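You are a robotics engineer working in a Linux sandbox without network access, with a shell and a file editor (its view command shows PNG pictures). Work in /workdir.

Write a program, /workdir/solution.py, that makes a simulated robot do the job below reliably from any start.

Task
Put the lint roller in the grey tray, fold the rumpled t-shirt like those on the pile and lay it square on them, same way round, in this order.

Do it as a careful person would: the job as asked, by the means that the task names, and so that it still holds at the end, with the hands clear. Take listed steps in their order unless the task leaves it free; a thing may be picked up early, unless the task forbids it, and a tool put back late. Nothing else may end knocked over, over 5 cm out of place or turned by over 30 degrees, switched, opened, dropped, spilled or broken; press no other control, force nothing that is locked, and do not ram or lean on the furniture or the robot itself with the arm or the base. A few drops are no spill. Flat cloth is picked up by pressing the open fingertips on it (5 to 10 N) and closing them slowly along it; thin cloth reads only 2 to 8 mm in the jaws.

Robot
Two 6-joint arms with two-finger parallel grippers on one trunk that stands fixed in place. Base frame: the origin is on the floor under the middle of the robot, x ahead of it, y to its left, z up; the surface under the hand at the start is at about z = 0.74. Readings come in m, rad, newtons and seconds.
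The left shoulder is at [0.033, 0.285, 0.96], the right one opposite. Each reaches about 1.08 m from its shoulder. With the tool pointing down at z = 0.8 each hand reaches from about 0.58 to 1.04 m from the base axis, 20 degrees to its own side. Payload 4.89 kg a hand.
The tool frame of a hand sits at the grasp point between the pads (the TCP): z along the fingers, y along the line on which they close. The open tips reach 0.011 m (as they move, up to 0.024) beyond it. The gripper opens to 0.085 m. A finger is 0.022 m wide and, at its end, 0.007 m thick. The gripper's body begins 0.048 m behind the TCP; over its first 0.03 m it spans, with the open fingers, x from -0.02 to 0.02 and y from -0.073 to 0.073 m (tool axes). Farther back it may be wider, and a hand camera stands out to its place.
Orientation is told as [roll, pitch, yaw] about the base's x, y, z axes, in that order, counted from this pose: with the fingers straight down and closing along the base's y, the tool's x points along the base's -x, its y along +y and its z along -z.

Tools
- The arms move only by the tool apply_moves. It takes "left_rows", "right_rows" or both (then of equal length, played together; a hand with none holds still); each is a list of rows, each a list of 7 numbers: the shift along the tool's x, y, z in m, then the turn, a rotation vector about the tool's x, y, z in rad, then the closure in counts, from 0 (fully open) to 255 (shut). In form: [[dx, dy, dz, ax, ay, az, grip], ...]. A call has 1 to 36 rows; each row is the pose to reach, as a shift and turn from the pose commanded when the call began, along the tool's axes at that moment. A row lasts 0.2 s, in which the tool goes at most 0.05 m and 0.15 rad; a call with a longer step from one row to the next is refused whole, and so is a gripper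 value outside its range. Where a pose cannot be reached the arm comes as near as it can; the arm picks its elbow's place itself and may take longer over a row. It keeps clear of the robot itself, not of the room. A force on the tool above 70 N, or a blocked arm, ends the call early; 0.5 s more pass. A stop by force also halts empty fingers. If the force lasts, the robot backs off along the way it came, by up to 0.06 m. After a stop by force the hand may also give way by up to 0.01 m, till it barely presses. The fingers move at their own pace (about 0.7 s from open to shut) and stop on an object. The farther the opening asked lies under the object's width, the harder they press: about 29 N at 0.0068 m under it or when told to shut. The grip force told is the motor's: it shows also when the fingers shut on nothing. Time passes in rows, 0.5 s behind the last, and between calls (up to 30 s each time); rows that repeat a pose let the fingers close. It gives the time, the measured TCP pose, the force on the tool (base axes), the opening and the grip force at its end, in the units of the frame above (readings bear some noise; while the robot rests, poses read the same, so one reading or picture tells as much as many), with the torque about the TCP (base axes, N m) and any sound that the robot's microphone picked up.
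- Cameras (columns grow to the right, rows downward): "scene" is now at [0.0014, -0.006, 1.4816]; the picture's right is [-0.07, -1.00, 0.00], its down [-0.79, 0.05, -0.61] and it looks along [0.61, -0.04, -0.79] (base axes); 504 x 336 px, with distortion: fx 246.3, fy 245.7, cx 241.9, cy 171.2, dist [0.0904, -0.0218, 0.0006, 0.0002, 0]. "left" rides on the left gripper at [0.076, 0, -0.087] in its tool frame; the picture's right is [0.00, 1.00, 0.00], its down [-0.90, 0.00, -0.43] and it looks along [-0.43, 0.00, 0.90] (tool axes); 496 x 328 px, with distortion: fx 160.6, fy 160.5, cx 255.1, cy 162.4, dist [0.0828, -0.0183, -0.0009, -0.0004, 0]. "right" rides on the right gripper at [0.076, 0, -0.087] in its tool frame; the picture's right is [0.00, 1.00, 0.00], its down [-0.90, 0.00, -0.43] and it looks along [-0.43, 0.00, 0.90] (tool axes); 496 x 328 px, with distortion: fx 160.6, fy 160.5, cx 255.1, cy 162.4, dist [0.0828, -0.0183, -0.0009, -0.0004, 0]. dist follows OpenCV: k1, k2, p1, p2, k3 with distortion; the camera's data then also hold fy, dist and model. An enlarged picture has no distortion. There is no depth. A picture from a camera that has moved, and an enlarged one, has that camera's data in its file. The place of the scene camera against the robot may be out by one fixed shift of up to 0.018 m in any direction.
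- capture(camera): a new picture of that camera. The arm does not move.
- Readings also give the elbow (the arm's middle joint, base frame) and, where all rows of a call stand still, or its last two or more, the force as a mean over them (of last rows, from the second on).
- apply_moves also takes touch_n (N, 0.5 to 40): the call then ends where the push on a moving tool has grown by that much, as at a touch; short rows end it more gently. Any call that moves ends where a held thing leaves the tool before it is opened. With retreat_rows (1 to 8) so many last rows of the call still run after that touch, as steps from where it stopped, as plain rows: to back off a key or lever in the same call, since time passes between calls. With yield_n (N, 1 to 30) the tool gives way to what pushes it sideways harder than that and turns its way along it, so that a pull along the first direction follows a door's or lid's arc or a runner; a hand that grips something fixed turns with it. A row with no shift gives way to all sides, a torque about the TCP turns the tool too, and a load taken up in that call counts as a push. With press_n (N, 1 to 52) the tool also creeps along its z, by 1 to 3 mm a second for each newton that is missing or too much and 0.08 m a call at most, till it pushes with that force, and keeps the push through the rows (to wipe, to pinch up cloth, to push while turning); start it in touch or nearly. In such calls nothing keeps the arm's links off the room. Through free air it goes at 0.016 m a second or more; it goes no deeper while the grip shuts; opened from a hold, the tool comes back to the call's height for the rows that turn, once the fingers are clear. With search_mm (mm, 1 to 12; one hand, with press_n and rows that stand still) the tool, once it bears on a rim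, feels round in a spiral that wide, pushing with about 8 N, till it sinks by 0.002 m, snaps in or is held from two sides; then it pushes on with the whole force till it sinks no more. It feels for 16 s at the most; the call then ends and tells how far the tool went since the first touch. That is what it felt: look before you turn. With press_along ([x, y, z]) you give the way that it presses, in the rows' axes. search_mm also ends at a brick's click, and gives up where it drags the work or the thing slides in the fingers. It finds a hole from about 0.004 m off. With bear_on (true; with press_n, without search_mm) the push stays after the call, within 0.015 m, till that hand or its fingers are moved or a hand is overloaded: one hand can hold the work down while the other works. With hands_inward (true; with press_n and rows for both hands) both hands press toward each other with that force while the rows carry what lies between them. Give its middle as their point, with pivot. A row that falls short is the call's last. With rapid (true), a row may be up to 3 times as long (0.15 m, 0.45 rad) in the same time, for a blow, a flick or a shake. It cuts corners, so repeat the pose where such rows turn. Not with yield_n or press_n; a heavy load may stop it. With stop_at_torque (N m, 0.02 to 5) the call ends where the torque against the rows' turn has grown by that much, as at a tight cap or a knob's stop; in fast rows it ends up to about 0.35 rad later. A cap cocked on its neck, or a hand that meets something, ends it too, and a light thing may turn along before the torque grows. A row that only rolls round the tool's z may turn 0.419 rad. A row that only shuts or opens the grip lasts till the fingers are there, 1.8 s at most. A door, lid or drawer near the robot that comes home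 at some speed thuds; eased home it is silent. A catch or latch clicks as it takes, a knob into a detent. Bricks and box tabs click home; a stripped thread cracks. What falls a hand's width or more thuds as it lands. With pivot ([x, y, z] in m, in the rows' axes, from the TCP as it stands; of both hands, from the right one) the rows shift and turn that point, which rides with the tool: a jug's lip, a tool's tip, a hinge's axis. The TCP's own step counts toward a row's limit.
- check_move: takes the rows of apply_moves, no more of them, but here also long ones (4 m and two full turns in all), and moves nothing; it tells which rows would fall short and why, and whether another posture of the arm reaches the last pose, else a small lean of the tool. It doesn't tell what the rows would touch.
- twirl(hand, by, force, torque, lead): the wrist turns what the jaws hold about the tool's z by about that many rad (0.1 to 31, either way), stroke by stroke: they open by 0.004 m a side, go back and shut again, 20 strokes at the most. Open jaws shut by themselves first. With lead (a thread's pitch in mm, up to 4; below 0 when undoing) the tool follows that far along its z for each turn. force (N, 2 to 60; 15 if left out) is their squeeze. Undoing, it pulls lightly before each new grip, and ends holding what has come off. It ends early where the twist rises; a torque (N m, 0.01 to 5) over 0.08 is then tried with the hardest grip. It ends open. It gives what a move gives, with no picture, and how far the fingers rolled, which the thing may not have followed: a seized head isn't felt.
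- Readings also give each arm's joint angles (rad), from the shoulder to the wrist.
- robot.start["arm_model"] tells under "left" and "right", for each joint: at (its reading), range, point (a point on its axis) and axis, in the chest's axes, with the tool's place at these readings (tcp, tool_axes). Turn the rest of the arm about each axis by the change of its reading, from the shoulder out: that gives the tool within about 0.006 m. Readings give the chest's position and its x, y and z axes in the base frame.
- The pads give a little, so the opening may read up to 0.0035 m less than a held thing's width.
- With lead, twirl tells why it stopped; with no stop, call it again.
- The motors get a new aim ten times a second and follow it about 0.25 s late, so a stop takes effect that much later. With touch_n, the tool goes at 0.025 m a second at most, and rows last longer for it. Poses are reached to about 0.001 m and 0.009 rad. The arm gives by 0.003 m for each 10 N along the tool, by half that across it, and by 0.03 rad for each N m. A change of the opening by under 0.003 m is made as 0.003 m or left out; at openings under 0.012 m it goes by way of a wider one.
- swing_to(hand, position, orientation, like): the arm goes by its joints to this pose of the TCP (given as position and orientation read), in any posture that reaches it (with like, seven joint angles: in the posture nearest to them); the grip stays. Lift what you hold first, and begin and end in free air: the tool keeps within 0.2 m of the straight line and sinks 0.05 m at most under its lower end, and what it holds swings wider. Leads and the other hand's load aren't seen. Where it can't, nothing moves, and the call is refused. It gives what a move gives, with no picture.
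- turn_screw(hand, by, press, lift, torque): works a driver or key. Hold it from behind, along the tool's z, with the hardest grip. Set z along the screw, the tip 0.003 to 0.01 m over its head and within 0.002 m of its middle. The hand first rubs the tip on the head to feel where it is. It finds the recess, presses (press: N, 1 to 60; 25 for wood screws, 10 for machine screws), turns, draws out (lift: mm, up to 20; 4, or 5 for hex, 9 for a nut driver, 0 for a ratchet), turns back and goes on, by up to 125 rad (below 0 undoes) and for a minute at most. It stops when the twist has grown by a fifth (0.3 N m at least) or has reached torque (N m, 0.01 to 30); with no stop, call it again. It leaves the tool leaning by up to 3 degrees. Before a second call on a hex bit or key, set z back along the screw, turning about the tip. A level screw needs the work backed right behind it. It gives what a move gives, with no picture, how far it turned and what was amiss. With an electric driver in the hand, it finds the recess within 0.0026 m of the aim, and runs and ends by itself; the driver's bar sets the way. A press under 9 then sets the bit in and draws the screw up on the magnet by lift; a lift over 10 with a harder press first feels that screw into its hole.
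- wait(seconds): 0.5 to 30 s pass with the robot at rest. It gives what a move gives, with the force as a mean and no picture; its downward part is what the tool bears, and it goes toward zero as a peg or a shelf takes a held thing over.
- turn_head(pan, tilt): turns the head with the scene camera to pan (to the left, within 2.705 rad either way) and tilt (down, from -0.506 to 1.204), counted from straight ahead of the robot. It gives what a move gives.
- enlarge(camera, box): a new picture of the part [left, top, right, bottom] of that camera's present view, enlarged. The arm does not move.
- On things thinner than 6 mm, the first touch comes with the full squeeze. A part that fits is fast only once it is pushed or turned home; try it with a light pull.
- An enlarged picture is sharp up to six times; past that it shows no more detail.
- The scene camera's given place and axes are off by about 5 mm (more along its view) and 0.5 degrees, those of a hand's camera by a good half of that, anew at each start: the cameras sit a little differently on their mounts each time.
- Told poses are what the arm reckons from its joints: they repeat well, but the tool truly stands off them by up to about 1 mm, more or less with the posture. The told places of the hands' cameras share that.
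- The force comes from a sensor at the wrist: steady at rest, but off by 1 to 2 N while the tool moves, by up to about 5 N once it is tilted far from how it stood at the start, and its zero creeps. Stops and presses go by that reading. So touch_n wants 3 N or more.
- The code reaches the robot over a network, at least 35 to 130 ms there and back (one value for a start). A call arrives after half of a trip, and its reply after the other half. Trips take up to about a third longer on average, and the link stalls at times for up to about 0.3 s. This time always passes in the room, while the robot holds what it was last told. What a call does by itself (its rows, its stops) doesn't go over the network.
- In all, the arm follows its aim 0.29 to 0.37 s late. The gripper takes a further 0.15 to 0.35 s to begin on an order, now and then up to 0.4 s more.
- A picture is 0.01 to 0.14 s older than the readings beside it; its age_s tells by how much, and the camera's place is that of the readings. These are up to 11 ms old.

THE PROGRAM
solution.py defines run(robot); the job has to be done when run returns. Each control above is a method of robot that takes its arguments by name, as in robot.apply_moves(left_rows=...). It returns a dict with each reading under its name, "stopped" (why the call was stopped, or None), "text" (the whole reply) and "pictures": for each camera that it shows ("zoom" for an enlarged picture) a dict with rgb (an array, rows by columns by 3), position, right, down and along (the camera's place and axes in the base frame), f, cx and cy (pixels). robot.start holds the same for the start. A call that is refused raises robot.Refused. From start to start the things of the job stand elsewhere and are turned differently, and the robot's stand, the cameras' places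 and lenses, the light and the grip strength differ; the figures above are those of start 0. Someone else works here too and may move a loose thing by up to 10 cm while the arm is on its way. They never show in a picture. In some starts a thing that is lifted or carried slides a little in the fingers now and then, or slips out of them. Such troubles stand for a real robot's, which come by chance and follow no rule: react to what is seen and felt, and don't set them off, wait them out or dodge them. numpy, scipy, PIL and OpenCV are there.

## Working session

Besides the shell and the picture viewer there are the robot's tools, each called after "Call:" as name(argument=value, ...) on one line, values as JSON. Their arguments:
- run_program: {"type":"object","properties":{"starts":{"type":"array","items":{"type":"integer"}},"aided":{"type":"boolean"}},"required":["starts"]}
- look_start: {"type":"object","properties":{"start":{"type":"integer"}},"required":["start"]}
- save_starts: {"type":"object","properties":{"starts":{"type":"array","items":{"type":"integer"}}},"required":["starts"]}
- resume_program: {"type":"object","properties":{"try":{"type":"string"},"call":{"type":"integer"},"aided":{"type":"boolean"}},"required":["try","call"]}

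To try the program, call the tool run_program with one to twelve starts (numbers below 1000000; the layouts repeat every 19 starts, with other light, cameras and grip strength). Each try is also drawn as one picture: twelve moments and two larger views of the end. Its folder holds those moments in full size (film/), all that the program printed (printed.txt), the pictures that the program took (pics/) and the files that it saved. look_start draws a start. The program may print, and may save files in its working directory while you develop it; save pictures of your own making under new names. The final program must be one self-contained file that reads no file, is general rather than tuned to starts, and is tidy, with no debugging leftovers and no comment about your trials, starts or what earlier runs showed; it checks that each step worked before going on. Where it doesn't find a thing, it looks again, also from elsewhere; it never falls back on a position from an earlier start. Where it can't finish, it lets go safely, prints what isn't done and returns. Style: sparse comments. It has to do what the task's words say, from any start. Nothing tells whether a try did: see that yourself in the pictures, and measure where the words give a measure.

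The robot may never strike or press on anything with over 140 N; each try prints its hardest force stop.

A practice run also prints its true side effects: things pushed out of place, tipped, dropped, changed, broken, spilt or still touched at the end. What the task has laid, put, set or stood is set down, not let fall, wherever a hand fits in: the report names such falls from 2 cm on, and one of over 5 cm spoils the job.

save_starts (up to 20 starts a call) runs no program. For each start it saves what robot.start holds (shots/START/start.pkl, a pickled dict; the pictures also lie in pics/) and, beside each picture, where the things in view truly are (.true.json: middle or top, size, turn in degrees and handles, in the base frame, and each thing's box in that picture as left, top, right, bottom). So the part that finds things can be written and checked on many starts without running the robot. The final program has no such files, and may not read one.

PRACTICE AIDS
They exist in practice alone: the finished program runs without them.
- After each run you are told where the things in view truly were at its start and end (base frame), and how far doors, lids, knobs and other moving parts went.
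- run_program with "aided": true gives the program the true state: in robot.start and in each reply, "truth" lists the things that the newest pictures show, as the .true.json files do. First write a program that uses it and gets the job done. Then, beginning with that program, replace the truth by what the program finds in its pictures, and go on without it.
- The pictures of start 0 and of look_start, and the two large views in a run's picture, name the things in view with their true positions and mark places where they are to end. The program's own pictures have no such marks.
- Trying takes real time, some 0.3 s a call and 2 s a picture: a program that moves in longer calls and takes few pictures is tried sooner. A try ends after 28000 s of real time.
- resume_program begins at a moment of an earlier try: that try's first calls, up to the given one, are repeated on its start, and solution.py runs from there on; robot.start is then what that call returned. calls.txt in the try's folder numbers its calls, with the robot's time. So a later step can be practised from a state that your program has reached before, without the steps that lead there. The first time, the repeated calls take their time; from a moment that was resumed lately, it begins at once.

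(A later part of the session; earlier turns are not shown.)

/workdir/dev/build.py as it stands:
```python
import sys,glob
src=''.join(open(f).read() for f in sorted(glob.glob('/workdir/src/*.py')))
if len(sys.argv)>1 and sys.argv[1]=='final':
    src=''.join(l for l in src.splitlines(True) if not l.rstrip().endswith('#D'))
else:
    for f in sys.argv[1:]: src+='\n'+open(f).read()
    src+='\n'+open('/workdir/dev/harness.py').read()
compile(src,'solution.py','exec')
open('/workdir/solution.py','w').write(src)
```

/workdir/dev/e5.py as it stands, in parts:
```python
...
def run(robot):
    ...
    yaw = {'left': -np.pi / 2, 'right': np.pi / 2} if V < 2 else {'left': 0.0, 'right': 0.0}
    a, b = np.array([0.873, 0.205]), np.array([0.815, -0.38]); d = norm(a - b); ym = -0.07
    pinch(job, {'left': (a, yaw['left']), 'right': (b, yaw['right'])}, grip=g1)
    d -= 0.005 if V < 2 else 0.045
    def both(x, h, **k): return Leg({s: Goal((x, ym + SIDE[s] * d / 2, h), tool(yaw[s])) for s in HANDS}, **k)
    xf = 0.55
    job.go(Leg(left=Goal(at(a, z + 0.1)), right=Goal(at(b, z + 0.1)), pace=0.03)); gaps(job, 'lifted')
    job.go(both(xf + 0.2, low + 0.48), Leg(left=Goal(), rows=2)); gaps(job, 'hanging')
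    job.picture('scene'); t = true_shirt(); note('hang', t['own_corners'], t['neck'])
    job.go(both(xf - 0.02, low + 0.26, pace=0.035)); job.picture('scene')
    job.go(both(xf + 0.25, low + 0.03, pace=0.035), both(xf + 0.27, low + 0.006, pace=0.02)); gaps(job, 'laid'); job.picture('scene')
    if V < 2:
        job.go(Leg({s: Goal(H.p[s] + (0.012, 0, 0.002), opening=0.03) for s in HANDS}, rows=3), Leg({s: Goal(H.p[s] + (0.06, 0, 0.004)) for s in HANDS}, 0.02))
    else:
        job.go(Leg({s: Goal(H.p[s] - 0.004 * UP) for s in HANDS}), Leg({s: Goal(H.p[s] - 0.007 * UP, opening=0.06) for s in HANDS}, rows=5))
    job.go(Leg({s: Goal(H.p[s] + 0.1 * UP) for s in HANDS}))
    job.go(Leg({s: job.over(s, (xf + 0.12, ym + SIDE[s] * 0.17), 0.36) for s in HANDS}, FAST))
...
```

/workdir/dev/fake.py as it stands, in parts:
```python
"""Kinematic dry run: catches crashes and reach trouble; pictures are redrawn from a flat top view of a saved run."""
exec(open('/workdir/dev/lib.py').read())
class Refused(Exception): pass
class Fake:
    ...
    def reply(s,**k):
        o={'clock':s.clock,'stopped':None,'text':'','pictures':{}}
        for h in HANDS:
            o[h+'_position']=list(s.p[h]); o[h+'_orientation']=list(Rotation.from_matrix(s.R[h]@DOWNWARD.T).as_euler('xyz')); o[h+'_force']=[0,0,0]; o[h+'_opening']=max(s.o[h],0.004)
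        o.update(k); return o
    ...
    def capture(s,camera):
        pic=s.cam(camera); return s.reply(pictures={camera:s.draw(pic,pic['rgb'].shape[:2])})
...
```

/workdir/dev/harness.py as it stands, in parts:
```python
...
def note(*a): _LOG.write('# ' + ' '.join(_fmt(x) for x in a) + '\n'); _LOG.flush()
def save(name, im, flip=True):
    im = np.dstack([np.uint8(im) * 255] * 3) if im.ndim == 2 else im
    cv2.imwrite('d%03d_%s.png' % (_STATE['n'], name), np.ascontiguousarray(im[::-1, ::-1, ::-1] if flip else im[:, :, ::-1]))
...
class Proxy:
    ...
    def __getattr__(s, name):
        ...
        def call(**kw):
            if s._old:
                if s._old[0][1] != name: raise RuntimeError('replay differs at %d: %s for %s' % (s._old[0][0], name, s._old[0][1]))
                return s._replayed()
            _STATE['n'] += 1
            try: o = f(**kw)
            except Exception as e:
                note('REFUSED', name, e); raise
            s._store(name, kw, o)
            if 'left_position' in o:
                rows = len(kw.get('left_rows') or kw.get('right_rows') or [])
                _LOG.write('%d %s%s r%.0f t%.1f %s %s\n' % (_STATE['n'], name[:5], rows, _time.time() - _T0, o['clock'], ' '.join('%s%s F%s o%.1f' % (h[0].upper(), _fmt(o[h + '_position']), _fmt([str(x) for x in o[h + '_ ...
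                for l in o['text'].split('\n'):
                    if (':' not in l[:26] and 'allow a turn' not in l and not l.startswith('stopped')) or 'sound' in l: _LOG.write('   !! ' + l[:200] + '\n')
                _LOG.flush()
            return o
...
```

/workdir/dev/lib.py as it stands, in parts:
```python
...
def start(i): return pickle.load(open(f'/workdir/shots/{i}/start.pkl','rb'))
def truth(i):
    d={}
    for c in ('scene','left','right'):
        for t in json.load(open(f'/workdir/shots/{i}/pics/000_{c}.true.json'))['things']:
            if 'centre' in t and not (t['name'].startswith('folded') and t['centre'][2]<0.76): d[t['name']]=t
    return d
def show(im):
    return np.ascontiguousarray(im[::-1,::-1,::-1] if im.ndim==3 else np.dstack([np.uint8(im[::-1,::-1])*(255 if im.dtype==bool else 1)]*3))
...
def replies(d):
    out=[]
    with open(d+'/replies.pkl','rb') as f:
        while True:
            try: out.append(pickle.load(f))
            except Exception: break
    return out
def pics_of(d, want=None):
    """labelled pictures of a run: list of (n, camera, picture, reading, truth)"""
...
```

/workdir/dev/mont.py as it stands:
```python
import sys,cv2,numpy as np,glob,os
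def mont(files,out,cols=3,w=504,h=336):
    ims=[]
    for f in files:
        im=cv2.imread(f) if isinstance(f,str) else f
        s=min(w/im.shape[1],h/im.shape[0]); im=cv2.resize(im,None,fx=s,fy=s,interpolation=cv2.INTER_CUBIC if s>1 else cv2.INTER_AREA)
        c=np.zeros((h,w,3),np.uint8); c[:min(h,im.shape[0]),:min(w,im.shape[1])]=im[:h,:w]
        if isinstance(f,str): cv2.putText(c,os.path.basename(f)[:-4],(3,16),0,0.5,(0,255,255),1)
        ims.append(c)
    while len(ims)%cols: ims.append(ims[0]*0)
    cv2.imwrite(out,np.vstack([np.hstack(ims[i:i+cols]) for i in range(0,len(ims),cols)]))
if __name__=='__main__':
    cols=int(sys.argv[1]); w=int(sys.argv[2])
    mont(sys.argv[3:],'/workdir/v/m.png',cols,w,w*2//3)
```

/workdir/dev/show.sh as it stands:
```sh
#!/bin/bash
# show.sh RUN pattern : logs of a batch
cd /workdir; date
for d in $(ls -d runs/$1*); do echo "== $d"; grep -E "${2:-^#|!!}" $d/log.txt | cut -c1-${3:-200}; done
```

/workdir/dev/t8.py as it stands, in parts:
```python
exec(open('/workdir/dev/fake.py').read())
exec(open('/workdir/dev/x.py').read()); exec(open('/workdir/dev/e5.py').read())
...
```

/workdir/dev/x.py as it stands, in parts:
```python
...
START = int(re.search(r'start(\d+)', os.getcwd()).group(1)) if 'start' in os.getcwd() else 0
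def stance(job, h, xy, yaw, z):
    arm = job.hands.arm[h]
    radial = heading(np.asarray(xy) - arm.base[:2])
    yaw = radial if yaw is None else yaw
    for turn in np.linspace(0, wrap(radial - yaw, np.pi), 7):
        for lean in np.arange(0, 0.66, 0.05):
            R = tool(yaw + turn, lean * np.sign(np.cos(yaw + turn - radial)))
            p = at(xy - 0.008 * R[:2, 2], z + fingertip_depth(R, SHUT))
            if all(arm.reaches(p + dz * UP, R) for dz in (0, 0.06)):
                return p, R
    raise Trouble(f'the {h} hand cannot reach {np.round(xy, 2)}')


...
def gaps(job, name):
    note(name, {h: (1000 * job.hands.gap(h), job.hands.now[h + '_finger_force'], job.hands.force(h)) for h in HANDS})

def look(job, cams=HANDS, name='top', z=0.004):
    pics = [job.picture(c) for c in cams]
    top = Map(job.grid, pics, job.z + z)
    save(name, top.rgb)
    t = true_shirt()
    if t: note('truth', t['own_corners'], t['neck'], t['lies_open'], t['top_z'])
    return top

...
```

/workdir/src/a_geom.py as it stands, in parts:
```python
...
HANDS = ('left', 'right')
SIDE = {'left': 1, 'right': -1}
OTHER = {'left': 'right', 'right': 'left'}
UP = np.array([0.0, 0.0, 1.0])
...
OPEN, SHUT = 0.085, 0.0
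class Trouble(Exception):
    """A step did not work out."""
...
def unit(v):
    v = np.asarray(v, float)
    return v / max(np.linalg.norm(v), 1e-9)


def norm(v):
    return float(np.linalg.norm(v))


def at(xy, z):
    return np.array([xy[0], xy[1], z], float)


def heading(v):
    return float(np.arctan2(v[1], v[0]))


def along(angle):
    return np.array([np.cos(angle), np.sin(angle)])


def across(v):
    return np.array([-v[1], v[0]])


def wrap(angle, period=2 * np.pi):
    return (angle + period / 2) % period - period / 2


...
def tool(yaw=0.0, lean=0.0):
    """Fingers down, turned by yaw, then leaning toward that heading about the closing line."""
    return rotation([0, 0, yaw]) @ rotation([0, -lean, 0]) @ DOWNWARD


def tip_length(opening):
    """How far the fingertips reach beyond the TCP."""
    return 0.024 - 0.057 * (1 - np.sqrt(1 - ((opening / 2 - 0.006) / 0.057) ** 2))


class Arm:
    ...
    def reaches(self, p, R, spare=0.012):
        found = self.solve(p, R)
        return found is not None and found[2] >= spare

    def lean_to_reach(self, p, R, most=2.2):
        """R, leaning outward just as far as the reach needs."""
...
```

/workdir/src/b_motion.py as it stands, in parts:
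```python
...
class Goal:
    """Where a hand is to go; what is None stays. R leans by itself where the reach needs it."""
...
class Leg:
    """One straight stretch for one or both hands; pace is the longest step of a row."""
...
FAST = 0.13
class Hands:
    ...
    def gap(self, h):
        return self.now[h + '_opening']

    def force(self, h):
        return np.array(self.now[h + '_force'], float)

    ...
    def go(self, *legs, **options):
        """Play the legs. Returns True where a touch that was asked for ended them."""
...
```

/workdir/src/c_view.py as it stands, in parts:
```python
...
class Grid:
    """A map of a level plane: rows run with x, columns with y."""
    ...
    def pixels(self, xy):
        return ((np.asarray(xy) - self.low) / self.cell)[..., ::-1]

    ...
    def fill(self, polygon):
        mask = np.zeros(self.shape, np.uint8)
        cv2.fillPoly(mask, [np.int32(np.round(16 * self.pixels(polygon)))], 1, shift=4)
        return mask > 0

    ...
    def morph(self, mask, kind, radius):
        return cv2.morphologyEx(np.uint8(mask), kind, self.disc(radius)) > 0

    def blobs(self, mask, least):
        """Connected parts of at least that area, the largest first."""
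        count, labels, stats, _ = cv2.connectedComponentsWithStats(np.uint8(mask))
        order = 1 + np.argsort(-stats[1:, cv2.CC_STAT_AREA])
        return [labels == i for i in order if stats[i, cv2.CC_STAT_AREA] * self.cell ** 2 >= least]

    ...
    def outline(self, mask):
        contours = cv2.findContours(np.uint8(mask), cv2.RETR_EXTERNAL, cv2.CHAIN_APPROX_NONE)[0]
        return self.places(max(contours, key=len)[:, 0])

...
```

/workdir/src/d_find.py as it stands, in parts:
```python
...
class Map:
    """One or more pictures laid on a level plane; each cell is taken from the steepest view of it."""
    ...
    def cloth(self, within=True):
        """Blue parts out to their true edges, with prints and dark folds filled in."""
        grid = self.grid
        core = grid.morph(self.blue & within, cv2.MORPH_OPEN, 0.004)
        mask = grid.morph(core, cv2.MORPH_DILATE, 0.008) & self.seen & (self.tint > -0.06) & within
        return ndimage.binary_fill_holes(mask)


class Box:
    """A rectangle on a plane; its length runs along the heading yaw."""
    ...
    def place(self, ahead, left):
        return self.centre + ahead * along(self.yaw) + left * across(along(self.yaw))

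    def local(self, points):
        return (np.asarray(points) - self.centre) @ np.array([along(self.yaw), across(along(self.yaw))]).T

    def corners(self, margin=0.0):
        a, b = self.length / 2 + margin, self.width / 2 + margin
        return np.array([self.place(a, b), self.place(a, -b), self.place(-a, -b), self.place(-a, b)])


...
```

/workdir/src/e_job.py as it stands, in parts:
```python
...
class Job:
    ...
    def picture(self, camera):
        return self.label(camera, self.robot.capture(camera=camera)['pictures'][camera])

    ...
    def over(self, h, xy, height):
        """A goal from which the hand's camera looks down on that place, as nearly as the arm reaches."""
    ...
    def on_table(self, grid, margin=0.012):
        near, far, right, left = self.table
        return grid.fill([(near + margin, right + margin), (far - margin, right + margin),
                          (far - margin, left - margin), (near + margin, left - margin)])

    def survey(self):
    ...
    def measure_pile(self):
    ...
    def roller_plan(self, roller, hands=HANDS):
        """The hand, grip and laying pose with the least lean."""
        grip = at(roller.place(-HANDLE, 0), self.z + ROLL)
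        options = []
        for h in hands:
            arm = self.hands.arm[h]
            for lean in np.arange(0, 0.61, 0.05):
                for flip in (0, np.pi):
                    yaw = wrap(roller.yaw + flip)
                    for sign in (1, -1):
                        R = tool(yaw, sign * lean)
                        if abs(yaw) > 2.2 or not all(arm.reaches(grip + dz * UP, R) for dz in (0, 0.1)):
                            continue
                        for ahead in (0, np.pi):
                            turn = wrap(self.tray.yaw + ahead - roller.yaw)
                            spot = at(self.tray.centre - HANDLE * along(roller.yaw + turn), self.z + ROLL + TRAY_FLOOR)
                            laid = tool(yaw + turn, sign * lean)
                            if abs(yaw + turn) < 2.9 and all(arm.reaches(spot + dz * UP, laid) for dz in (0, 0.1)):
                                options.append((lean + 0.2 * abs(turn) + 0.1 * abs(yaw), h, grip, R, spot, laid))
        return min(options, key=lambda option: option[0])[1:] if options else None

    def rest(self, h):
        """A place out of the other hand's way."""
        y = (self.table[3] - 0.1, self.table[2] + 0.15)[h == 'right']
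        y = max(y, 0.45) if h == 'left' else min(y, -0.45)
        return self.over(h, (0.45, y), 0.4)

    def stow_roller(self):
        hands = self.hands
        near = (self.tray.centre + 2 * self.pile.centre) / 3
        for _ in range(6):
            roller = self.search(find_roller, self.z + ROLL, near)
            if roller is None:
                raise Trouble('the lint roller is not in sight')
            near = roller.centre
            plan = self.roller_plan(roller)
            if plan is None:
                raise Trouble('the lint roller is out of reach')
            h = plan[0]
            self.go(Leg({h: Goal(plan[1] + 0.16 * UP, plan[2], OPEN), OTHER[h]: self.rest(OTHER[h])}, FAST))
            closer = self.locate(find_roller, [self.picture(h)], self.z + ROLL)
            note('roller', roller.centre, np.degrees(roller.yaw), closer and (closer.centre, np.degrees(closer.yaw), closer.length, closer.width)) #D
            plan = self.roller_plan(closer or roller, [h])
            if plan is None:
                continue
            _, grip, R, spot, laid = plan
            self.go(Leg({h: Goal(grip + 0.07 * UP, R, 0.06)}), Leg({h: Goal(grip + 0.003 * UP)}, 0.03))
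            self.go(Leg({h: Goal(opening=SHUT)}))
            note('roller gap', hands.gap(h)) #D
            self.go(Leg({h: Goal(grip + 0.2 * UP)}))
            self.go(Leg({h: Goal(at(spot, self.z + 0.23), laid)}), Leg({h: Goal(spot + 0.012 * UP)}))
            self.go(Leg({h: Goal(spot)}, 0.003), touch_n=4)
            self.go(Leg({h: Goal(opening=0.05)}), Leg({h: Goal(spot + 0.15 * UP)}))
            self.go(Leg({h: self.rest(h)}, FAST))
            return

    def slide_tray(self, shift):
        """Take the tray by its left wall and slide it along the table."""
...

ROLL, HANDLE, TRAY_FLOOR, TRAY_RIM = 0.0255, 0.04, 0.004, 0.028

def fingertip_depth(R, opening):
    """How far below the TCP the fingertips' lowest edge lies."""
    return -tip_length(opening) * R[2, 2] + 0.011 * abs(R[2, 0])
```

View /workdir/v/m.png

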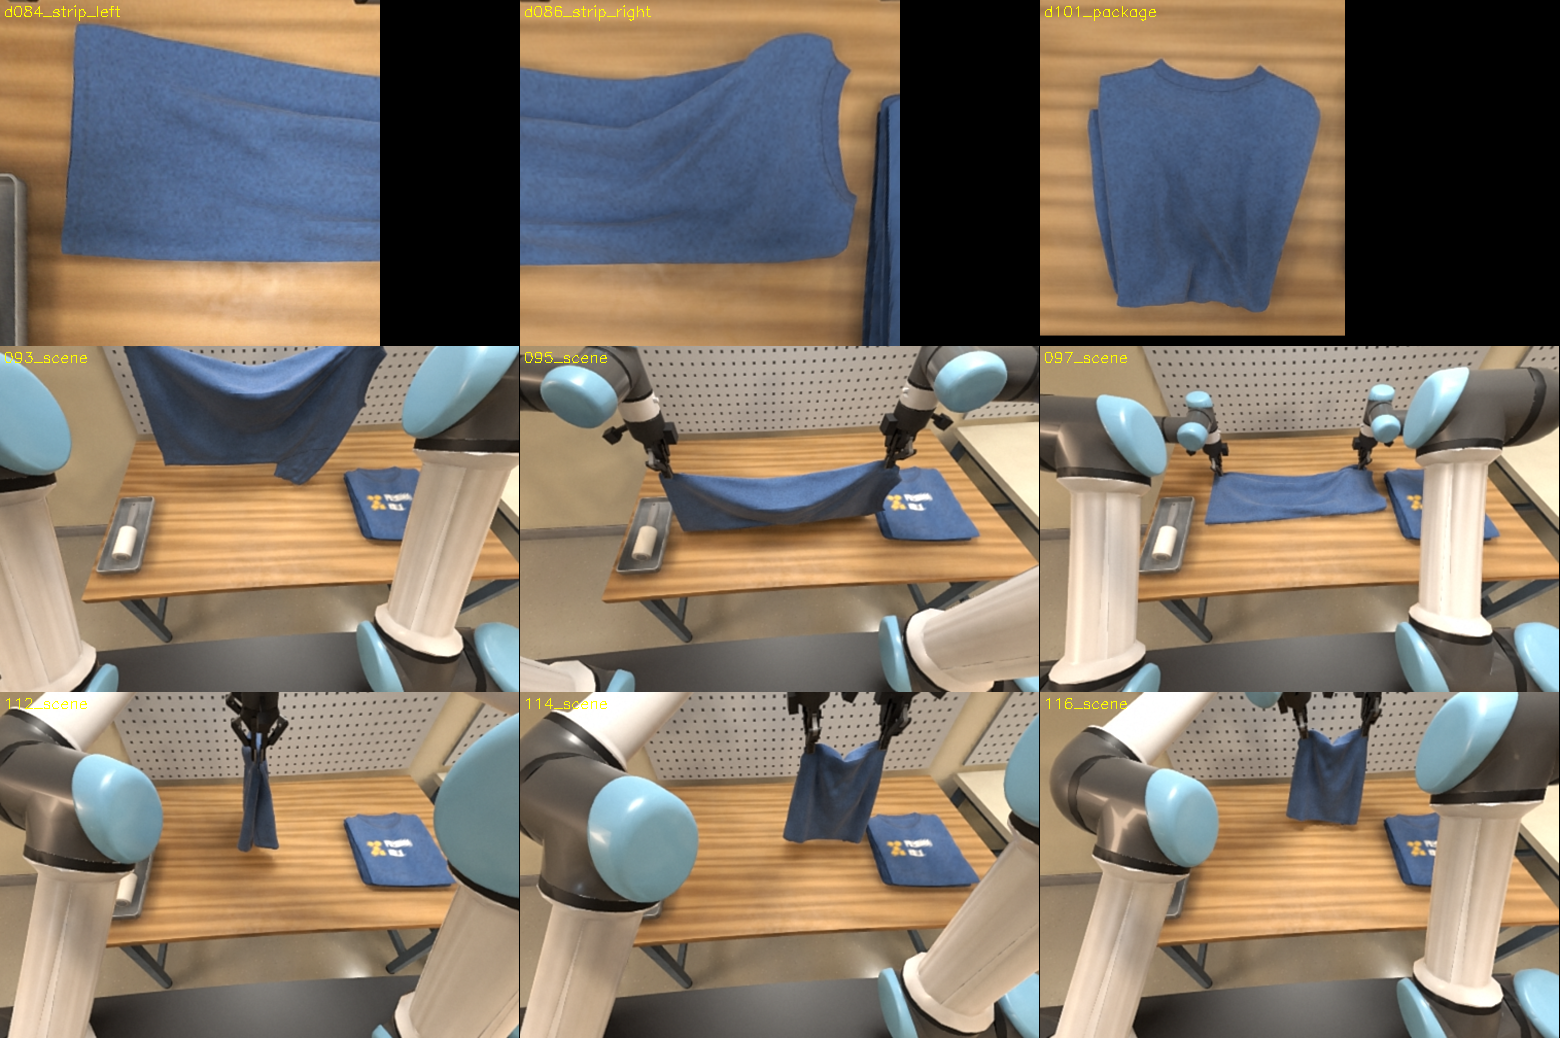

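```bash
cd /workdir && python3 - <<'E'
s=open('src/e_job.py').read()
s=s.replace("roller.place(-HANDLE, 0)","roller.place(BALANCE, 0)").replace("self.tray.centre - HANDLE * along","self.tray.centre + BALANCE * along").replace("ROLL, HANDLE, TRAY_FLOOR, TRAY_RIM = 0.0255, 0.04,","ROLL, BALANCE, TRAY_FLOOR, TRAY_RIM = 0.0255, 0.035,")
s=s.replace("Goal(grip + 0.07 * UP, R, 0.06)","Goal(grip + 0.07 * UP, R, OPEN)").replace("Leg({h: Goal(grip + 0.003 * UP)}, 0.03)","Leg({h: Goal(grip)}, 0.03)").replace("Leg({h: Goal(opening=0.05)})","Leg({h: Goal(opening=0.064)})")
open('src/e_job.py','w').write(s)
E
cat > dev/e6.py <<'E'
def run(robot):
    job = Job(robot); H = job.hands
    job.survey(); job.measure_pile(); job.stow_roller()
    z = job.z; pile = job.pile; R = tool(pile.yaw + np.pi / 2)
    for sign in (1, -1):
        q = pile.place(0, -sign * (0.14 + 0.04))
        job.go(Leg(right=Goal(at(q, z + 0.15), R, OPEN), pace=FAST), Leg(right=Goal(at(q, z + 0.016))))
        for k in range(1, 5):
            job.go(Leg(right=Goal(at(q + sign * k * 0.03 * across(along(pile.yaw)), z + 0.016)), pace=0.01), touch_n=30); gaps(job, 'pushed')
            if H.now['stopped']: break
        job.go(Leg(right=Goal(H.p['right'] + (0, -sign * 0.02, 0.0))), Leg(right=Goal(H.p['right'] + (0, -sign * 0.02, 0.15))), Leg(right=job.over('right', pile.centre, 0.42)))
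        o = robot.capture(camera='right')
        T = [t for t in o['truth'] if t['name'].startswith('folded')]
        note([(t['centre'], t['yaw']) for t in T]); pile.centre = pile.centre + np.array(T[0]['centre'][:2]) * [0, 1] - pile.centre * [0, 1]
        if START != 12: break
E
python3 dev/build.py dev/x.py dev/e6.py
```

```text
(no output)
```

Call:
run_program(starts=[7,12,14], aided=true)

```text
start 7: the program ran to its end; ended at 43 s after 28 calls; force stops 0; side effects: ww pile was pushed out of place; picture: runs/010_start7/film.png
truly, at the start (base frame, m): lint roller middle [0.594, -0.213, 0.766], turned -22.0 degrees; grey tray top [0.585, 0.35, 0.744], turned 0.0 degrees; blue work t-shirt middle [0.568, 0.07, 0.781], its own corners (two of the hem, then the upper outer ends) [[0.441, 0.136, 0.742], [0.571, 0.088, 0.741], [0.47, 0.009, 0.743], [0.513, 0.16, 0.741]], the middle of its top edge [0.705, 0.038, 0.749], 13% lying open; grey tray middle [0.585, 0.35, 0.755], turned 0.0 degrees; folded blue t-shirt middle [0.679, -0.485, 0.769], turned -80.0 degrees; folded blue t-shirt middle [0.693, -0.469, 0.749], turned -83.0 degrees
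truly, at the end (base frame, m): lint roller middle [0.578, 0.342, 0.77], turned 0.0 degrees; grey tray top [0.585, 0.35, 0.744], turned 0.0 degrees; blue work t-shirt middle [0.568, 0.07, 0.781], its own corners (two of the hem, then the upper outer ends) [[0.441, 0.136, 0.742], [0.571, 0.088, 0.741], [0.47, 0.009, 0.743], [0.513, 0.16, 0.741]], the middle of its top edge [0.705, 0.038, 0.749], 13% lying open; folded blue t-shirt middle [0.661, -0.393, 0.769], turned -79.0 degrees; folded blue t-shirt middle [0.674, -0.387, 0.749], turned -81.0 degrees; grey tray middle [0.585, 0.35, 0.755], turned 0.0 degrees

start 12: the program ran to its end; ended at 59 s after 35 calls; force stops 0; side effects: none; picture: runs/010_start12/film.png
truly, at the start (base frame, m): lint roller middle [0.744, -0.318, 0.766], turned -8.0 degrees; grey tray top [0.585, 0.25, 0.744], turned 0.0 degrees; blue work t-shirt middle [0.529, -0.064, 0.781], its own corners (two of the hem, then the upper outer ends) [[0.399, -0.004, 0.742], [0.532, -0.045, 0.741], [0.434, -0.13, 0.743], [0.47, 0.023, 0.741]], the middle of its top edge [0.667, -0.089, 0.749], 13% lying open; grey tray middle [0.585, 0.25, 0.755], turned 0.0 degrees; folded blue t-shirt middle [0.656, -0.59, 0.769], turned -88.0 degrees; folded blue t-shirt middle [0.673, -0.584, 0.749], turned -91.0 degrees
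truly, at the end (base frame, m): lint roller middle [0.58, 0.242, 0.77], turned 0.0 degrees; grey tray top [0.585, 0.25, 0.744], turned 0.0 degrees; blue work t-shirt middle [0.529, -0.064, 0.781], its own corners (two of the hem, then the upper outer ends) [[0.399, -0.004, 0.742], [0.532, -0.045, 0.741], [0.434, -0.13, 0.743], [0.47, 0.023, 0.741]], the middle of its top edge [0.667, -0.089, 0.749], 13% lying open; folded blue t-shirt middle [0.65, -0.591, 0.769], turned -88.0 degrees; folded blue t-shirt middle [0.665, -0.588, 0.749], turned -89.0 degrees

start 14: the program ran to its end; ended at 44 s after 28 calls; force stops 0; side effects: ww pile was pushed out of place; picture: runs/010_start14/film.png
truly, at the start (base frame, m): lint roller middle [0.844, -0.266, 0.766], turned -15.0 degrees; grey tray top [0.685, 0.25, 0.744], turned 0.0 degrees; blue work t-shirt middle [0.636, -0.054, 0.781], its own corners (two of the hem, then the upper outer ends) [[0.496, -0.023, 0.742], [0.634, -0.035, 0.741], [0.558, -0.139, 0.743], [0.559, 0.018, 0.741]], the middle of its top edge [0.776, -0.049, 0.749], 13% lying open; grey tray middle [0.685, 0.25, 0.755], turned 0.0 degrees; folded blue t-shirt middle [0.699, -0.605, 0.769], turned -88.0 degrees; folded blue t-shirt middle [0.716, -0.599, 0.749], turned -90.0 degrees
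truly, at the end (base frame, m): lint roller middle [0.687, 0.247, 0.77], turned -1.0 degrees; grey tray top [0.685, 0.25, 0.744], turned 0.0 degrees; blue work t-shirt middle [0.636, -0.054, 0.781], its own corners (two of the hem, then the upper outer ends) [[0.496, -0.023, 0.742], [0.634, -0.035, 0.741], [0.558, -0.139, 0.743], [0.559, 0.018, 0.741]], the middle of its top edge [0.776, -0.049, 0.749], 13% lying open; folded blue t-shirt middle [0.692, -0.514, 0.769], turned -86.0 degrees; folded blue t-shirt middle [0.707, -0.513, 0.749], turned -88.0 degrees
```

```bash
cd /workdir && dev/show.sh "010" "^#|stopped" 190
```

```text
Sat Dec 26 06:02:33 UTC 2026
== runs/010_start12
5 apply17 r8 t5.4 L[0.535 0.362 0.764] F[0.0 -0.1 0.9] o0.0 stopped in row 8 (left hand): the force on the tool changed by as much as was asked; the commanded p
# felt left 0.740 0.000
6 apply17 r12 t8.0 R[0.555 -0.592 0.802] F[0.1 0.1 -0.2] o0.0 stopped in row 10 (right hand): the force on the tool changed by as much as was asked; the commanded
# felt right 0.779 -0.600
# pile [0.646 -0.593] 0.335 0.272 1.748 0.779 True
# roller [0.746 -0.322] -7.460 [[0.750 -0.320] -7.800 0.234 0.052]
# roller gap 0.051
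# pushed {left:[85.1 0.000 [-0.100 0.300 0.500]], right:[85.1 0.100 [0.300 -1.500 -0.400]]}
# pushed {left:[85.1 0.000 [-0.200 0.200 0.600]], right:[85.1 0.200 [-0.900 -1.800 -0.100]]}
# pushed {left:[85.1 0.000 [-0.200 -0.100 0.700]], right:[85.1 0.300 [-0.100 -2.400 0.600]]}
# pushed {left:[85.1 0.000 [-0.300 0.200 0.600]], right:[85.1 0.100 [0.000 -1.700 1.100]]}
# [[[0.650 -0.498 0.769] -87] [[0.664 -0.497 0.749] -88]]
# pushed {left:[85.1 0.200 [-0.700 -0.100 -0.100]], right:[85.1 0.200 [-0.200 1.700 0.100]]}
# pushed {left:[85.1 0.200 [-0.500 0.100 0.100]], right:[85.1 0.000 [-0.200 2.000 1.500]]}
# pushed {left:[85.1 0.100 [-0.900 -0.200 -0.300]], right:[85.1 1.300 [0.000 2.700 0.700]]}
# pushed {left:[85.1 0.000 [-0.700 -0.100 0.000]], right:[85.1 0.600 [0.500 2.000 1.700]]}
# [[[0.650 -0.591 0.769] -88] [[0.665 -0.588 0.749] -89]]
# end real 97.14 cpu 0.642
== runs/010_start14
5 apply17 r8 t5.4 L[0.642 0.365 0.764] F[0.3 -0.3 1.5] o0.0 stopped in row 7 (left hand): the force on the tool changed by as much as was asked; the commanded p
# felt left 0.740 0.700
6 apply17 r13 t8.1 R[0.617 -0.608 0.802] F[0.2 0.0 0.7] o0.0 stopped in row 10 (right hand): the force on the tool changed by as much as was asked; the commanded
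# felt right 0.778 0.400
# pile [0.691 -0.607] 0.336 0.272 1.911 0.778 True
# roller [0.850 -0.270] -14.88 None
# roller gap 0.051
19 apply5 r38 t23.4 R[0.728 0.245 0.778] F[0.4 -0.6 0.1] o51.2 stopped in row 4 (right hand): the force on the tool changed by as much as was asked; the commanded 
# pushed {left:[85.2 0.000 [0.100 0.000 0.100]], right:[85.2 0.100 [-0.100 -1.400 0.300]]}
# pushed {left:[85.2 0.000 [0.100 0.000 0.500]], right:[85.2 0.000 [-0.400 -1.800 0.300]]}
# pushed {left:[85.2 0.000 [0.000 -0.100 0.300]], right:[85.2 0.100 [0.200 -2.900 0.300]]}
# pushed {left:[85.2 0.200 [0.000 0.000 0.300]], right:[85.2 0.200 [0.100 -2.500 0.600]]}
# [[[0.692 -0.514 0.769] -86] [[0.707 -0.513 0.749] -88]]
# end real 70.16 cpu 0.595
== runs/010_start7
5 apply17 r8 t5.4 L[0.534 0.462 0.764] F[0.6 0.4 0.8] o0.0 stopped in row 8 (left hand): the force on the tool changed by as much as was asked; the commanded p
# felt left 0.740 0.600
6 apply17 r12 t7.9 R[0.573 -0.503 0.803] F[0.3 -0.7 0.1] o0.0 stopped in row 10 (right hand): the force on the tool changed by as much as was asked; the commanded
# felt right 0.779 0.000
# pile [0.666 -0.487] 0.340 0.276 9.098 0.779 True
# roller [0.592 -0.210] -22.07 [[0.600 -0.216] -22.78 0.237 0.053]
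# roller gap 0.051
# pushed {left:[85.3 0.000 [0.300 0.300 -1.200]], right:[85.3 0.200 [0.700 -2.400 -0.200]]}
# pushed {left:[85.3 0.100 [0.600 0.400 -0.900]], right:[85.3 0.100 [0.600 -3.300 -0.100]]}
# pushed {left:[85.3 0.100 [0.500 0.000 -1.000]], right:[85.3 0.200 [0.200 -2.400 0.500]]}
# pushed {left:[85.3 0.100 [0.700 0.600 -0.800]], right:[85.3 0.200 [0.400 -3.000 0.700]]}
# [[[0.661 -0.393 0.769] -79] [[0.674 -0.387 0.749] -81]]
# end real 68.58 cpu 0.610
```

```bash
cd /workdir && cat > dev/t7.py <<'E'
exec(open('/workdir/dev/lib.py').read())
ims=[]
for d,c,yaw in (('006_start0',(.617,-.577),-2),('006_start4',(.551,-.543),6),('010_start14',(.699,-.605),2)):
    P=[p for p in pics_of('runs/'+d,want=(10,)) if p[0]>0]
    g=Grid(np.array(c)-.25,np.array(c)+.25,0.001)
    top=Map(g,[P[0][2]],0.772); m=g.blobs(top.cloth(),0.05)[0]; o=g.outline(m)
    b=Box(c,.372,.286,np.radians(yaw)); L=b.local(o); print(d,L.min(0),L.max(0))
    im=top.rgb.copy(); cv2.polylines(im,[np.int32(g.pixels(b.corners()))],True,(255,0,0),1); ims.append(show(im))
mont(ims,'v/m.png',3,501,501)
for n,name,kw,o in replies('runs/009_start0'):
    if n>67 and 'left_opening' in o: print(n,[ (round(o[h+'_opening']*1000,1),o[h+'_finger_force']) for h in HANDS])
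E
python3 dev/t7.py
```

```text
006_start0 [-0.18054074 -0.1439662 ] [0.17372269 0.13630737]
006_start4 [-0.17995169 -0.14372779] [0.17357846 0.13673639]
010_start14 [-0.17848486 -0.14171998] [0.17462371 0.1381888 ]
68 [(60.4, 0.0), (60.4, 0.0)]
69 [(61.6, 2.4), (60.8, 1.1)]
70 [(4.8, 8.3), (4.8, 10.8)]
71 [(4.0, 6.6), (4.8, 10.5)]
72 [(4.0, 5.9), (4.8, 10.0)]
74 [(4.0, 6.2), (4.8, 10.8)]
76 [(4.0, 6.3), (4.8, 11.2)]
78 [(30.0, 0.5), (30.0, 0.0)]
79 [(30.0, 0.1), (30.0, 0.0)]
80 [(85.2, 0.2), (85.2, 0.1)]
87 [(60.4, 0.1), (60.4, 0.0)]
88 [(60.8, 1.3), (60.8, 0.8)]
89 [(8.0, 8.3), (8.8, 6.7)]
90 [(7.6, 6.6), (8.0, 4.9)]
92 [(7.6, 5.4), (7.6, 3.3)]
94 [(7.6, 5.5), (7.6, 3.7)]
96 [(7.6, 5.9), (8.4, 5.0)]
97 [(34.8, 0.1), (34.8, 0.0)]
98 [(85.2, 0.1), (85.2, 0.0)]
```

View /workdir/v/m.png

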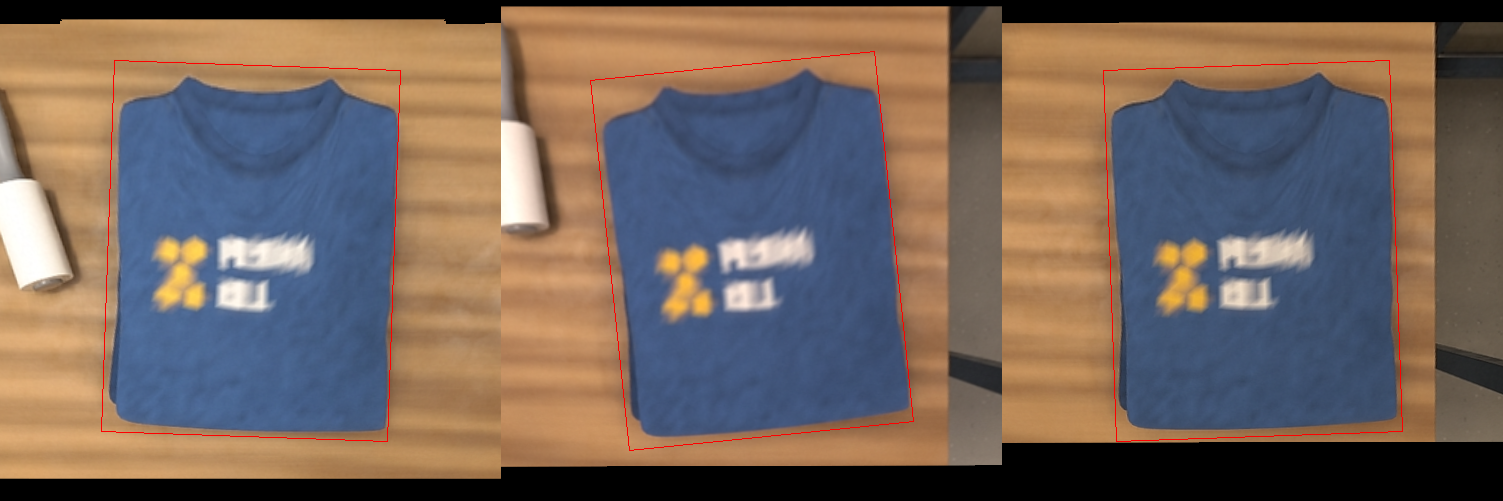

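```bash
cd /workdir && cat > src/f_cloth.py <<'E'


class ClothJob(Job):
    """Ways to take, hang and lay cloth."""

    INWARD = {'left': -np.pi / 2, 'right': np.pi / 2}

    def stance(self, h, xy, yaw, z):
        """The pose whose shut fingertips touch that place, as near to the yaw and upright as reach allows."""
        arm = self.hands.arm[h]
        radial = heading(xy - arm.base[:2])
        for turn in np.linspace(0, wrap(radial - yaw, np.pi), 10):
            for lean in np.arange(0, 0.66, 0.05):
                R = tool(yaw + turn, lean * np.sign(np.cos(yaw + turn - radial)))
                p = at(xy - 0.008 * R[:2, 2], z + fingertip_depth(R, SHUT))
                if all(arm.reaches(p + dz * UP, R) for dz in (0, 0.08)):
                    return p, R
        raise Trouble(f'the {h} hand cannot reach {np.round(xy, 2)}')

    def furthest(self, h, y, z, lean):
        """The greatest x that the hand reaches with no more than that lean."""
        for x in np.arange(1.15, 0.3, -0.01):
            if self.hands.arm[h].lean_to_reach(np.array([x, y, z]), tool(self.INWARD[h]), lean) is not None:
                return x
        return 0.3

    def pinch(self, grips, opening, span=0.05, hover=0.08, z=None, firm=5.0):
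        """Press on the cloth and gather it. The jaws stop short of shut: a full squeeze knots the layers."""
        hands = self.hands
        poses = {h: self.stance(h, np.array(xy), yaw, self.z if z is None else z) for h, (xy, yaw) in grips.items()}

        def pressing(width, raised=0.0):
            rise = tip_length(width) - tip_length(SHUT) + raised
            return {h: Goal(p + rise * UP, opening=width) for h, (p, _) in poses.items()}
        self.go(Leg({h: Goal(p + hover * UP, R, span) for h, (p, R) in poses.items()}, FAST))
        self.go(Leg(pressing(span, 0.02)), Leg(pressing(span), 0.01))
        widths = np.linspace(span, opening, 1 + int(round((span - opening) / 0.009)))[1:]
        self.go(*[Leg(pressing(width)) for width in widths[:-1]], Leg(pressing(opening, 0.0015)),
                Leg(pressing(opening, 0.004)))
        for _ in range(4):
            note('pinch', {h: (grips[h][0], 1000 * hands.opening[h], 1000 * hands.gap(h), hands.squeeze(h), hands.force(h)[2]) for h in grips}) #D
            loose = [h for h in grips if hands.squeeze(h) < firm and hands.opening[h] > 0.004]
            if not loose:
                break
            self.go(Leg({h: Goal(hands.p[h] + 0.0012 * UP, opening=hands.opening[h] - 0.0034) for h in loose}))
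        self.go(Leg({h: Goal(hands.p[h] + 0.05 * UP) for h in grips}, 0.025))
        self.check_hold(*grips)

    def check_hold(self, *which):
        hands = self.hands
        note('hold', {h: (1000 * hands.gap(h), hands.squeeze(h)) for h in which}) #D
        for h in which:
            if hands.squeeze(h) < 1.5 or hands.gap(h) < 0.0008:
                raise Trouble(f'the {h} hand does not hold the shirt')

    def abreast(self, x, y, z, apart, pace=0.048):
        return Leg({h: Goal((x, y + SIDE[h] * apart / 2, z), tool(self.INWARD[h])) for h in HANDS}, pace)

    def tauten(self, x, y, z, apart, tension, most):
        """Draw the hands apart till the cloth between them pulls with that force; returns their distance."""
        hands = self.hands
        self.go(self.abreast(x, y, z, apart))
        slack = hands.force('right')[1] - hands.force('left')[1]
        while apart < most:
            apart += 0.025
            self.go(self.abreast(x, y, z, apart))
            pull = (hands.force('right')[1] - hands.force('left')[1] - slack) / 2
            note('taut', apart, pull, hands.squeeze('left'), hands.squeeze('right')) #D
            if pull > tension:
                return apart
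        raise Trouble('the shirt does not come taut between the hands')

    def let_go(self, direction, height=0.1):
        """Open a little and stroke the held edge down flat."""
        p = dict(self.hands.p)
        step = at(direction, 0)
        self.go(Leg({h: Goal(p[h] + 0.012 * step + 0.002 * UP, opening=0.03) for h in HANDS}, rows=3),
                Leg({h: Goal(p[h] + 0.05 * step + 0.004 * UP) for h in HANDS}, 0.02),
                Leg({h: Goal(p[h] + 0.03 * step + height * UP) for h in HANDS}))

    def overlook(self, centre, height=0.42):
        """Both hands' pictures from above that place."""
        goals = {h: self.over(h, (centre[0], centre[1] + 0.17 * SIDE[h]), height) for h in HANDS}
        for h in HANDS:
            goals[h].R = tool(self.INWARD[h])
        self.go(Leg(goals, FAST))
        return [self.picture(h) for h in HANDS]

    def free(self, margin=0.02):
        grid = self.grid
        return self.on_table(grid, 0.004) & ~grid.fill(self.pile.corners(margin)) & ~grid.fill(self.tray.corners(0.005))

    def shirt_mask(self, pictures):
        """Where every picture that shows a place shows cloth there."""
        grid, free = self.grid, self.free()
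        tops = [Map(grid, [picture], self.z + 0.004) for picture in pictures]
        cloth = [top.cloth(free) for top in tops]
        mask = np.any(cloth, 0) & ~np.any([top.seen & ~c for top, c in zip(tops, cloth)], 0)
        save('top', Map(grid, pictures, self.z + 0.004).rgb) #D
        parts = grid.blobs(mask, 0.004)
        if not parts:
            raise Trouble('the shirt is not in sight')
        return ndimage.binary_fill_holes(parts[0])

    def grip_at(self, h, mask, tip, inset=0.018):
        """A place just inside a tip of the outline, and the yaw that closes across the tip."""
        points = self.grid.xy[mask]
        inward = unit(points[np.linalg.norm(points - tip, axis=1) < 0.05].mean(0) - tip)
        middle = 0.5 * self.INWARD[h]
        return tip + inset * inward, middle + wrap(heading(inward) - middle, np.pi)

    def sharpest_tip(self, mask):
        grid = self.grid
        outline = grid.outline(mask)
        body = grid.morph(mask, cv2.MORPH_OPEN, 0.03)
        beyond = ndimage.distance_transform_edt(~body)[tuple(np.int32(np.round(grid.pixels(outline))).T[::-1])]
        score = beyond * grid.cell + 0.15 * np.linalg.norm(outline - grid.xy[mask].mean(0), axis=1)
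        return outline[np.argmax(score)]

    def take_lowest(self, h):
        """Hang the shirt from this hand, trail its lower end on the table and take that with the other."""
        other, hands = OTHER[h], self.hands
        x, y = max(self.table[0] + 0.16, 0.55), self.middle - 0.1 * SIDE[h]
        while hands.arm[h].lean_to_reach(np.array([x, y, self.z + 0.84]), tool()) is None:
            y += 0.02 * SIDE[h]
        self.go(Leg({h: Goal(at(hands.p[h], self.z + 0.3))}),
                Leg({h: Goal((x, y, self.z + 0.84), tool()), other: self.rest(other)}), Leg({h: Goal()}, rows=2))
        self.check_hold(h)
        self.picture('scene'); note('hang', hands.p[h], true_shirt() and (true_shirt()['own_corners'], true_shirt()['neck'])) #D
        self.go(Leg({h: Goal((x, y + 0.44 * SIDE[h], self.z + 0.42)), other: self.over(other, (x + 0.04, y - 0.02 * SIDE[h]), 0.3)}))
        mask = self.shirt_mask([self.picture(other)])
        outline = self.grid.outline(mask)
        outline = outline[(outline[:, 1] - hands.p[h][1]) * SIDE[h] < 0]
        tip = outline[np.argmax(np.linalg.norm(outline - hands.p[h][:2], axis=1))]
        note('tip', tip, true_shirt() and (true_shirt()['own_corners'], true_shirt()['neck'])) #D
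        self.pinch({other: self.grip_at(other, mask, tip)}, 0.0085)

    def put_down(self, h):
        """This hand lays its end down and lets go, while the other holds on."""
        hands = self.hands
        y = hands.p[OTHER[h]][1] + 0.35 * SIDE[h]
        self.go(Leg({h: Goal((hands.p[h][0], y, self.z + 0.1))}), Leg({h: Goal(at((hands.p[h][0], y), self.z + 0.09), opening=0.05)}, rows=2),
                Leg({h: Goal((hands.p[h][0], y + 0.05 * SIDE[h], self.z + 0.25))}))

    def lay_out(self, length, depth):
        """Stretch the shirt between the hands and drag it away from the robot onto the table."""
        hands = self.hands
        near, far = self.table[:2]
        y, low = self.middle, self.z + 0.04
        end = min([near + depth + 0.1, far - 0.15] + [self.furthest(h, y + SIDE[h] * length / 2, low, 0.5) - 0.05 for h in HANDS])
        begin, high = max(end - depth - 0.1, 0.32), self.z + depth + 0.1
        x = max(begin, near + 0.05)
        self.go(Leg({h: Goal(at(hands.p[h], max(hands.p[h][2], self.z + 0.25))) for h in HANDS}))
        apart = self.tauten(x, y, high, length - 0.1, 1.6, length + 0.15)
        self.picture('scene'); note('hang2', apart, true_shirt() and (true_shirt()['own_corners'], true_shirt()['neck'])) #D
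        self.go(self.abreast(begin, y, high - 0.06, apart), self.abreast(end - 0.12, y, self.z + 0.11, apart),
                self.abreast(end, y, low + 0.015, apart - 0.005, 0.03), self.abreast(end, y, low, apart - 0.025))
        self.check_hold(*HANDS)
        held = {h: hands.p[h][:2].copy() for h in HANDS}
        self.let_go((1, 0))
        return held
E
python3 - <<'E'
s=open('/workdir/src/b_motion.py').read()
s=s.replace("""    def force(self, h):""","""    def squeeze(self, h):
        return self.now[h + '_finger_force']

    def force(self, h):""")
open('/workdir/src/b_motion.py','w').write(s)
s=open('/workdir/dev/fake.py').read()
s=s.replace("o[h+'_force']=[0,0,0];","o[h+'_force']=[0,-SIDE[h]*max(0,60*(norm(s.p['left']-s.p['right'])-getattr(s,'taut',0.5))),0]; o[h+'_finger_force']=8;")
open('/workdir/dev/fake.py','w').write(s)
E
cat > dev/e7.py <<'E'
def run(robot):
    job = ClothJob(robot); H = job.hands
    job.survey(); job.measure_pile(); job.stow_roller()
    job.slide_tray(np.array([0, 0.17]))
    near, far, right, left = job.table
    y0, y1 = job.pile.corners()[:, 1].max(), job.tray.centre[1] - 0.06
    job.middle = (y0 + y1) / 2
    note('gap', y0, y1, 'table', job.table)
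    mask = job.shirt_mask(job.overlook((near + 0.2, job.middle)))
    tip = job.sharpest_tip(mask); note('tip', tip, true_shirt()['own_corners'])
    job.go(Leg(right=job.rest('right'), pace=FAST))
    job.pinch({'left': job.grip_at('left', mask, tip)}, 0.012, hover=0.17)
    job.take_lowest('left')
    job.put_down('left')
    job.take_lowest('right')
    held = job.lay_out(0.70, 0.42); note('held', held)
    mask = job.shirt_mask(job.overlook((held['left'][0] - 0.2, job.middle)))
    t = true_shirt(); note('truth', t['own_corners'], t['neck'], t['lies_open'], t['top_z'])
    o = job.grid.outline(mask)
    A = o[np.argmax(o @ [0.3, 1])]
    d = np.linalg.norm(o - A, axis=1); c = o[abs(d - 0.575) < 0.01]; S = c[np.argmin(c[:, 0])]
    note('pair', A, S)
    ga, gs = job.grip_at('left', mask, A, 0.022), job.grip_at('right', mask, S, 0.02)
    job.pinch({'left': ga, 'right': gs}, 0.0085)
    held = job.lay_out(0.56, 0.55); note('held', held)
    mask = job.shirt_mask(job.overlook((held['left'][0] - 0.25, job.middle)))
    t = true_shirt(); note('truth', t['own_corners'], t['neck'], t['lies_open'], t['top_z'])
    job.picture('scene')
E
cat > dev/t6.py <<'E'
exec(open('/workdir/dev/fake.py').read())
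exec(open(sys.argv[1]).read())
import traceback
for i,pc in ((0,(.617,-.577)),(1,(.852,-.692)),(6,(.456,-.548)),(9,(.645,-.085)),(14,(.699,-.605))):
    T=truth(i); tx,ty=T['grey tray']['centre'][:2]; g=Grid((0,-1.4),(1.6,1.4),0.003)
    r=T['lint roller']; c=np.array(r['centre'][:2]); rb=Box(c,.217,.05,heading(c-np.array(r['handles'][0][:2])))
    S={'poly':Box(T['blue work t-shirt']['centre'][:2],.2,.2,0.7).corners()}
    def scene(s):
        im=np.full(g.shape+(3,),90,np.uint8)
        im[g.fill(Box((tx+.16,ty-.4),.75,1.3,0).corners())]=(190,150,95)
        im[g.fill(Box((tx,ty),.3,.12,0).corners())]=(150,150,150)
        im[g.fill(Box(pc,.34,.28,0).corners())]=(60,80,110)
        for h in HANDS:
            if s.o[h]<0.015 and s.p[h][2]>1.1: S['poly']=Box(s.p[h][:2]-[0,SIDE[h]*.2],.1,.4,0).corners()
        im[g.fill(S['poly'])]=(60,80,110)
        if s.calls<12:
            im[g.fill(Box(rb.place(.055,0),.105,.05,rb.yaw).corners())]=(220,220,220); im[g.fill(Box(c,.217,.022,rb.yaw).corners())]=(220,220,220)
        return g,im
    _lay=ClothJob.lay_out
    def lay(self,length,depth):
        f.taut=length-0.02; held=_lay(self,length,depth); a,b=held['left'],held['right']; S['poly']=np.array([a,b,a+[-.4,-.42],a+[-.35,-.3]]); print('held',a,b); return held
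    ClothJob.lay_out=lay
    true_shirt=lambda: dict(T['blue work t-shirt'])
    f=Fake(start(i),scene); print('=====',i)
    try: run(f)
    except Exception: traceback.print_exc(limit=-3,file=sys.stdout)
    ClothJob.lay_out=_lay
    print('clock',f.clock,f.calls)
E
python3 dev/t6.py dev/e7.py 2>&1 | cut -c1-170 | grep -v "^# "
```

```text
===== 0
held [0.842  0.2825] [ 0.842  -0.4175]
held [0.958  0.2125] [ 0.958  -0.3475]
clock 112.10000000000001 61
===== 1
held [1.         0.20180339] [ 1.         -0.49819661]
held [0.98       0.13180339] [ 0.98       -0.42819661]
clock 115.00000000000001 64
===== 6
held [0.758      0.34824999] [ 0.758      -0.35175001]
held [0.826      0.27824999] [ 0.826      -0.28175001]
clock 111.30000000000001 61
===== 9
held [0.88       0.80424998] [0.88       0.10424998]
held [0.83       0.73424998] [0.83       0.17424998]
clock 111.49999999999999 61
===== 14
held [1.004      0.29425003] [ 1.004      -0.40574997]
held [1.01       0.22425003] [ 1.01       -0.33574997]
clock 110.9 61
```

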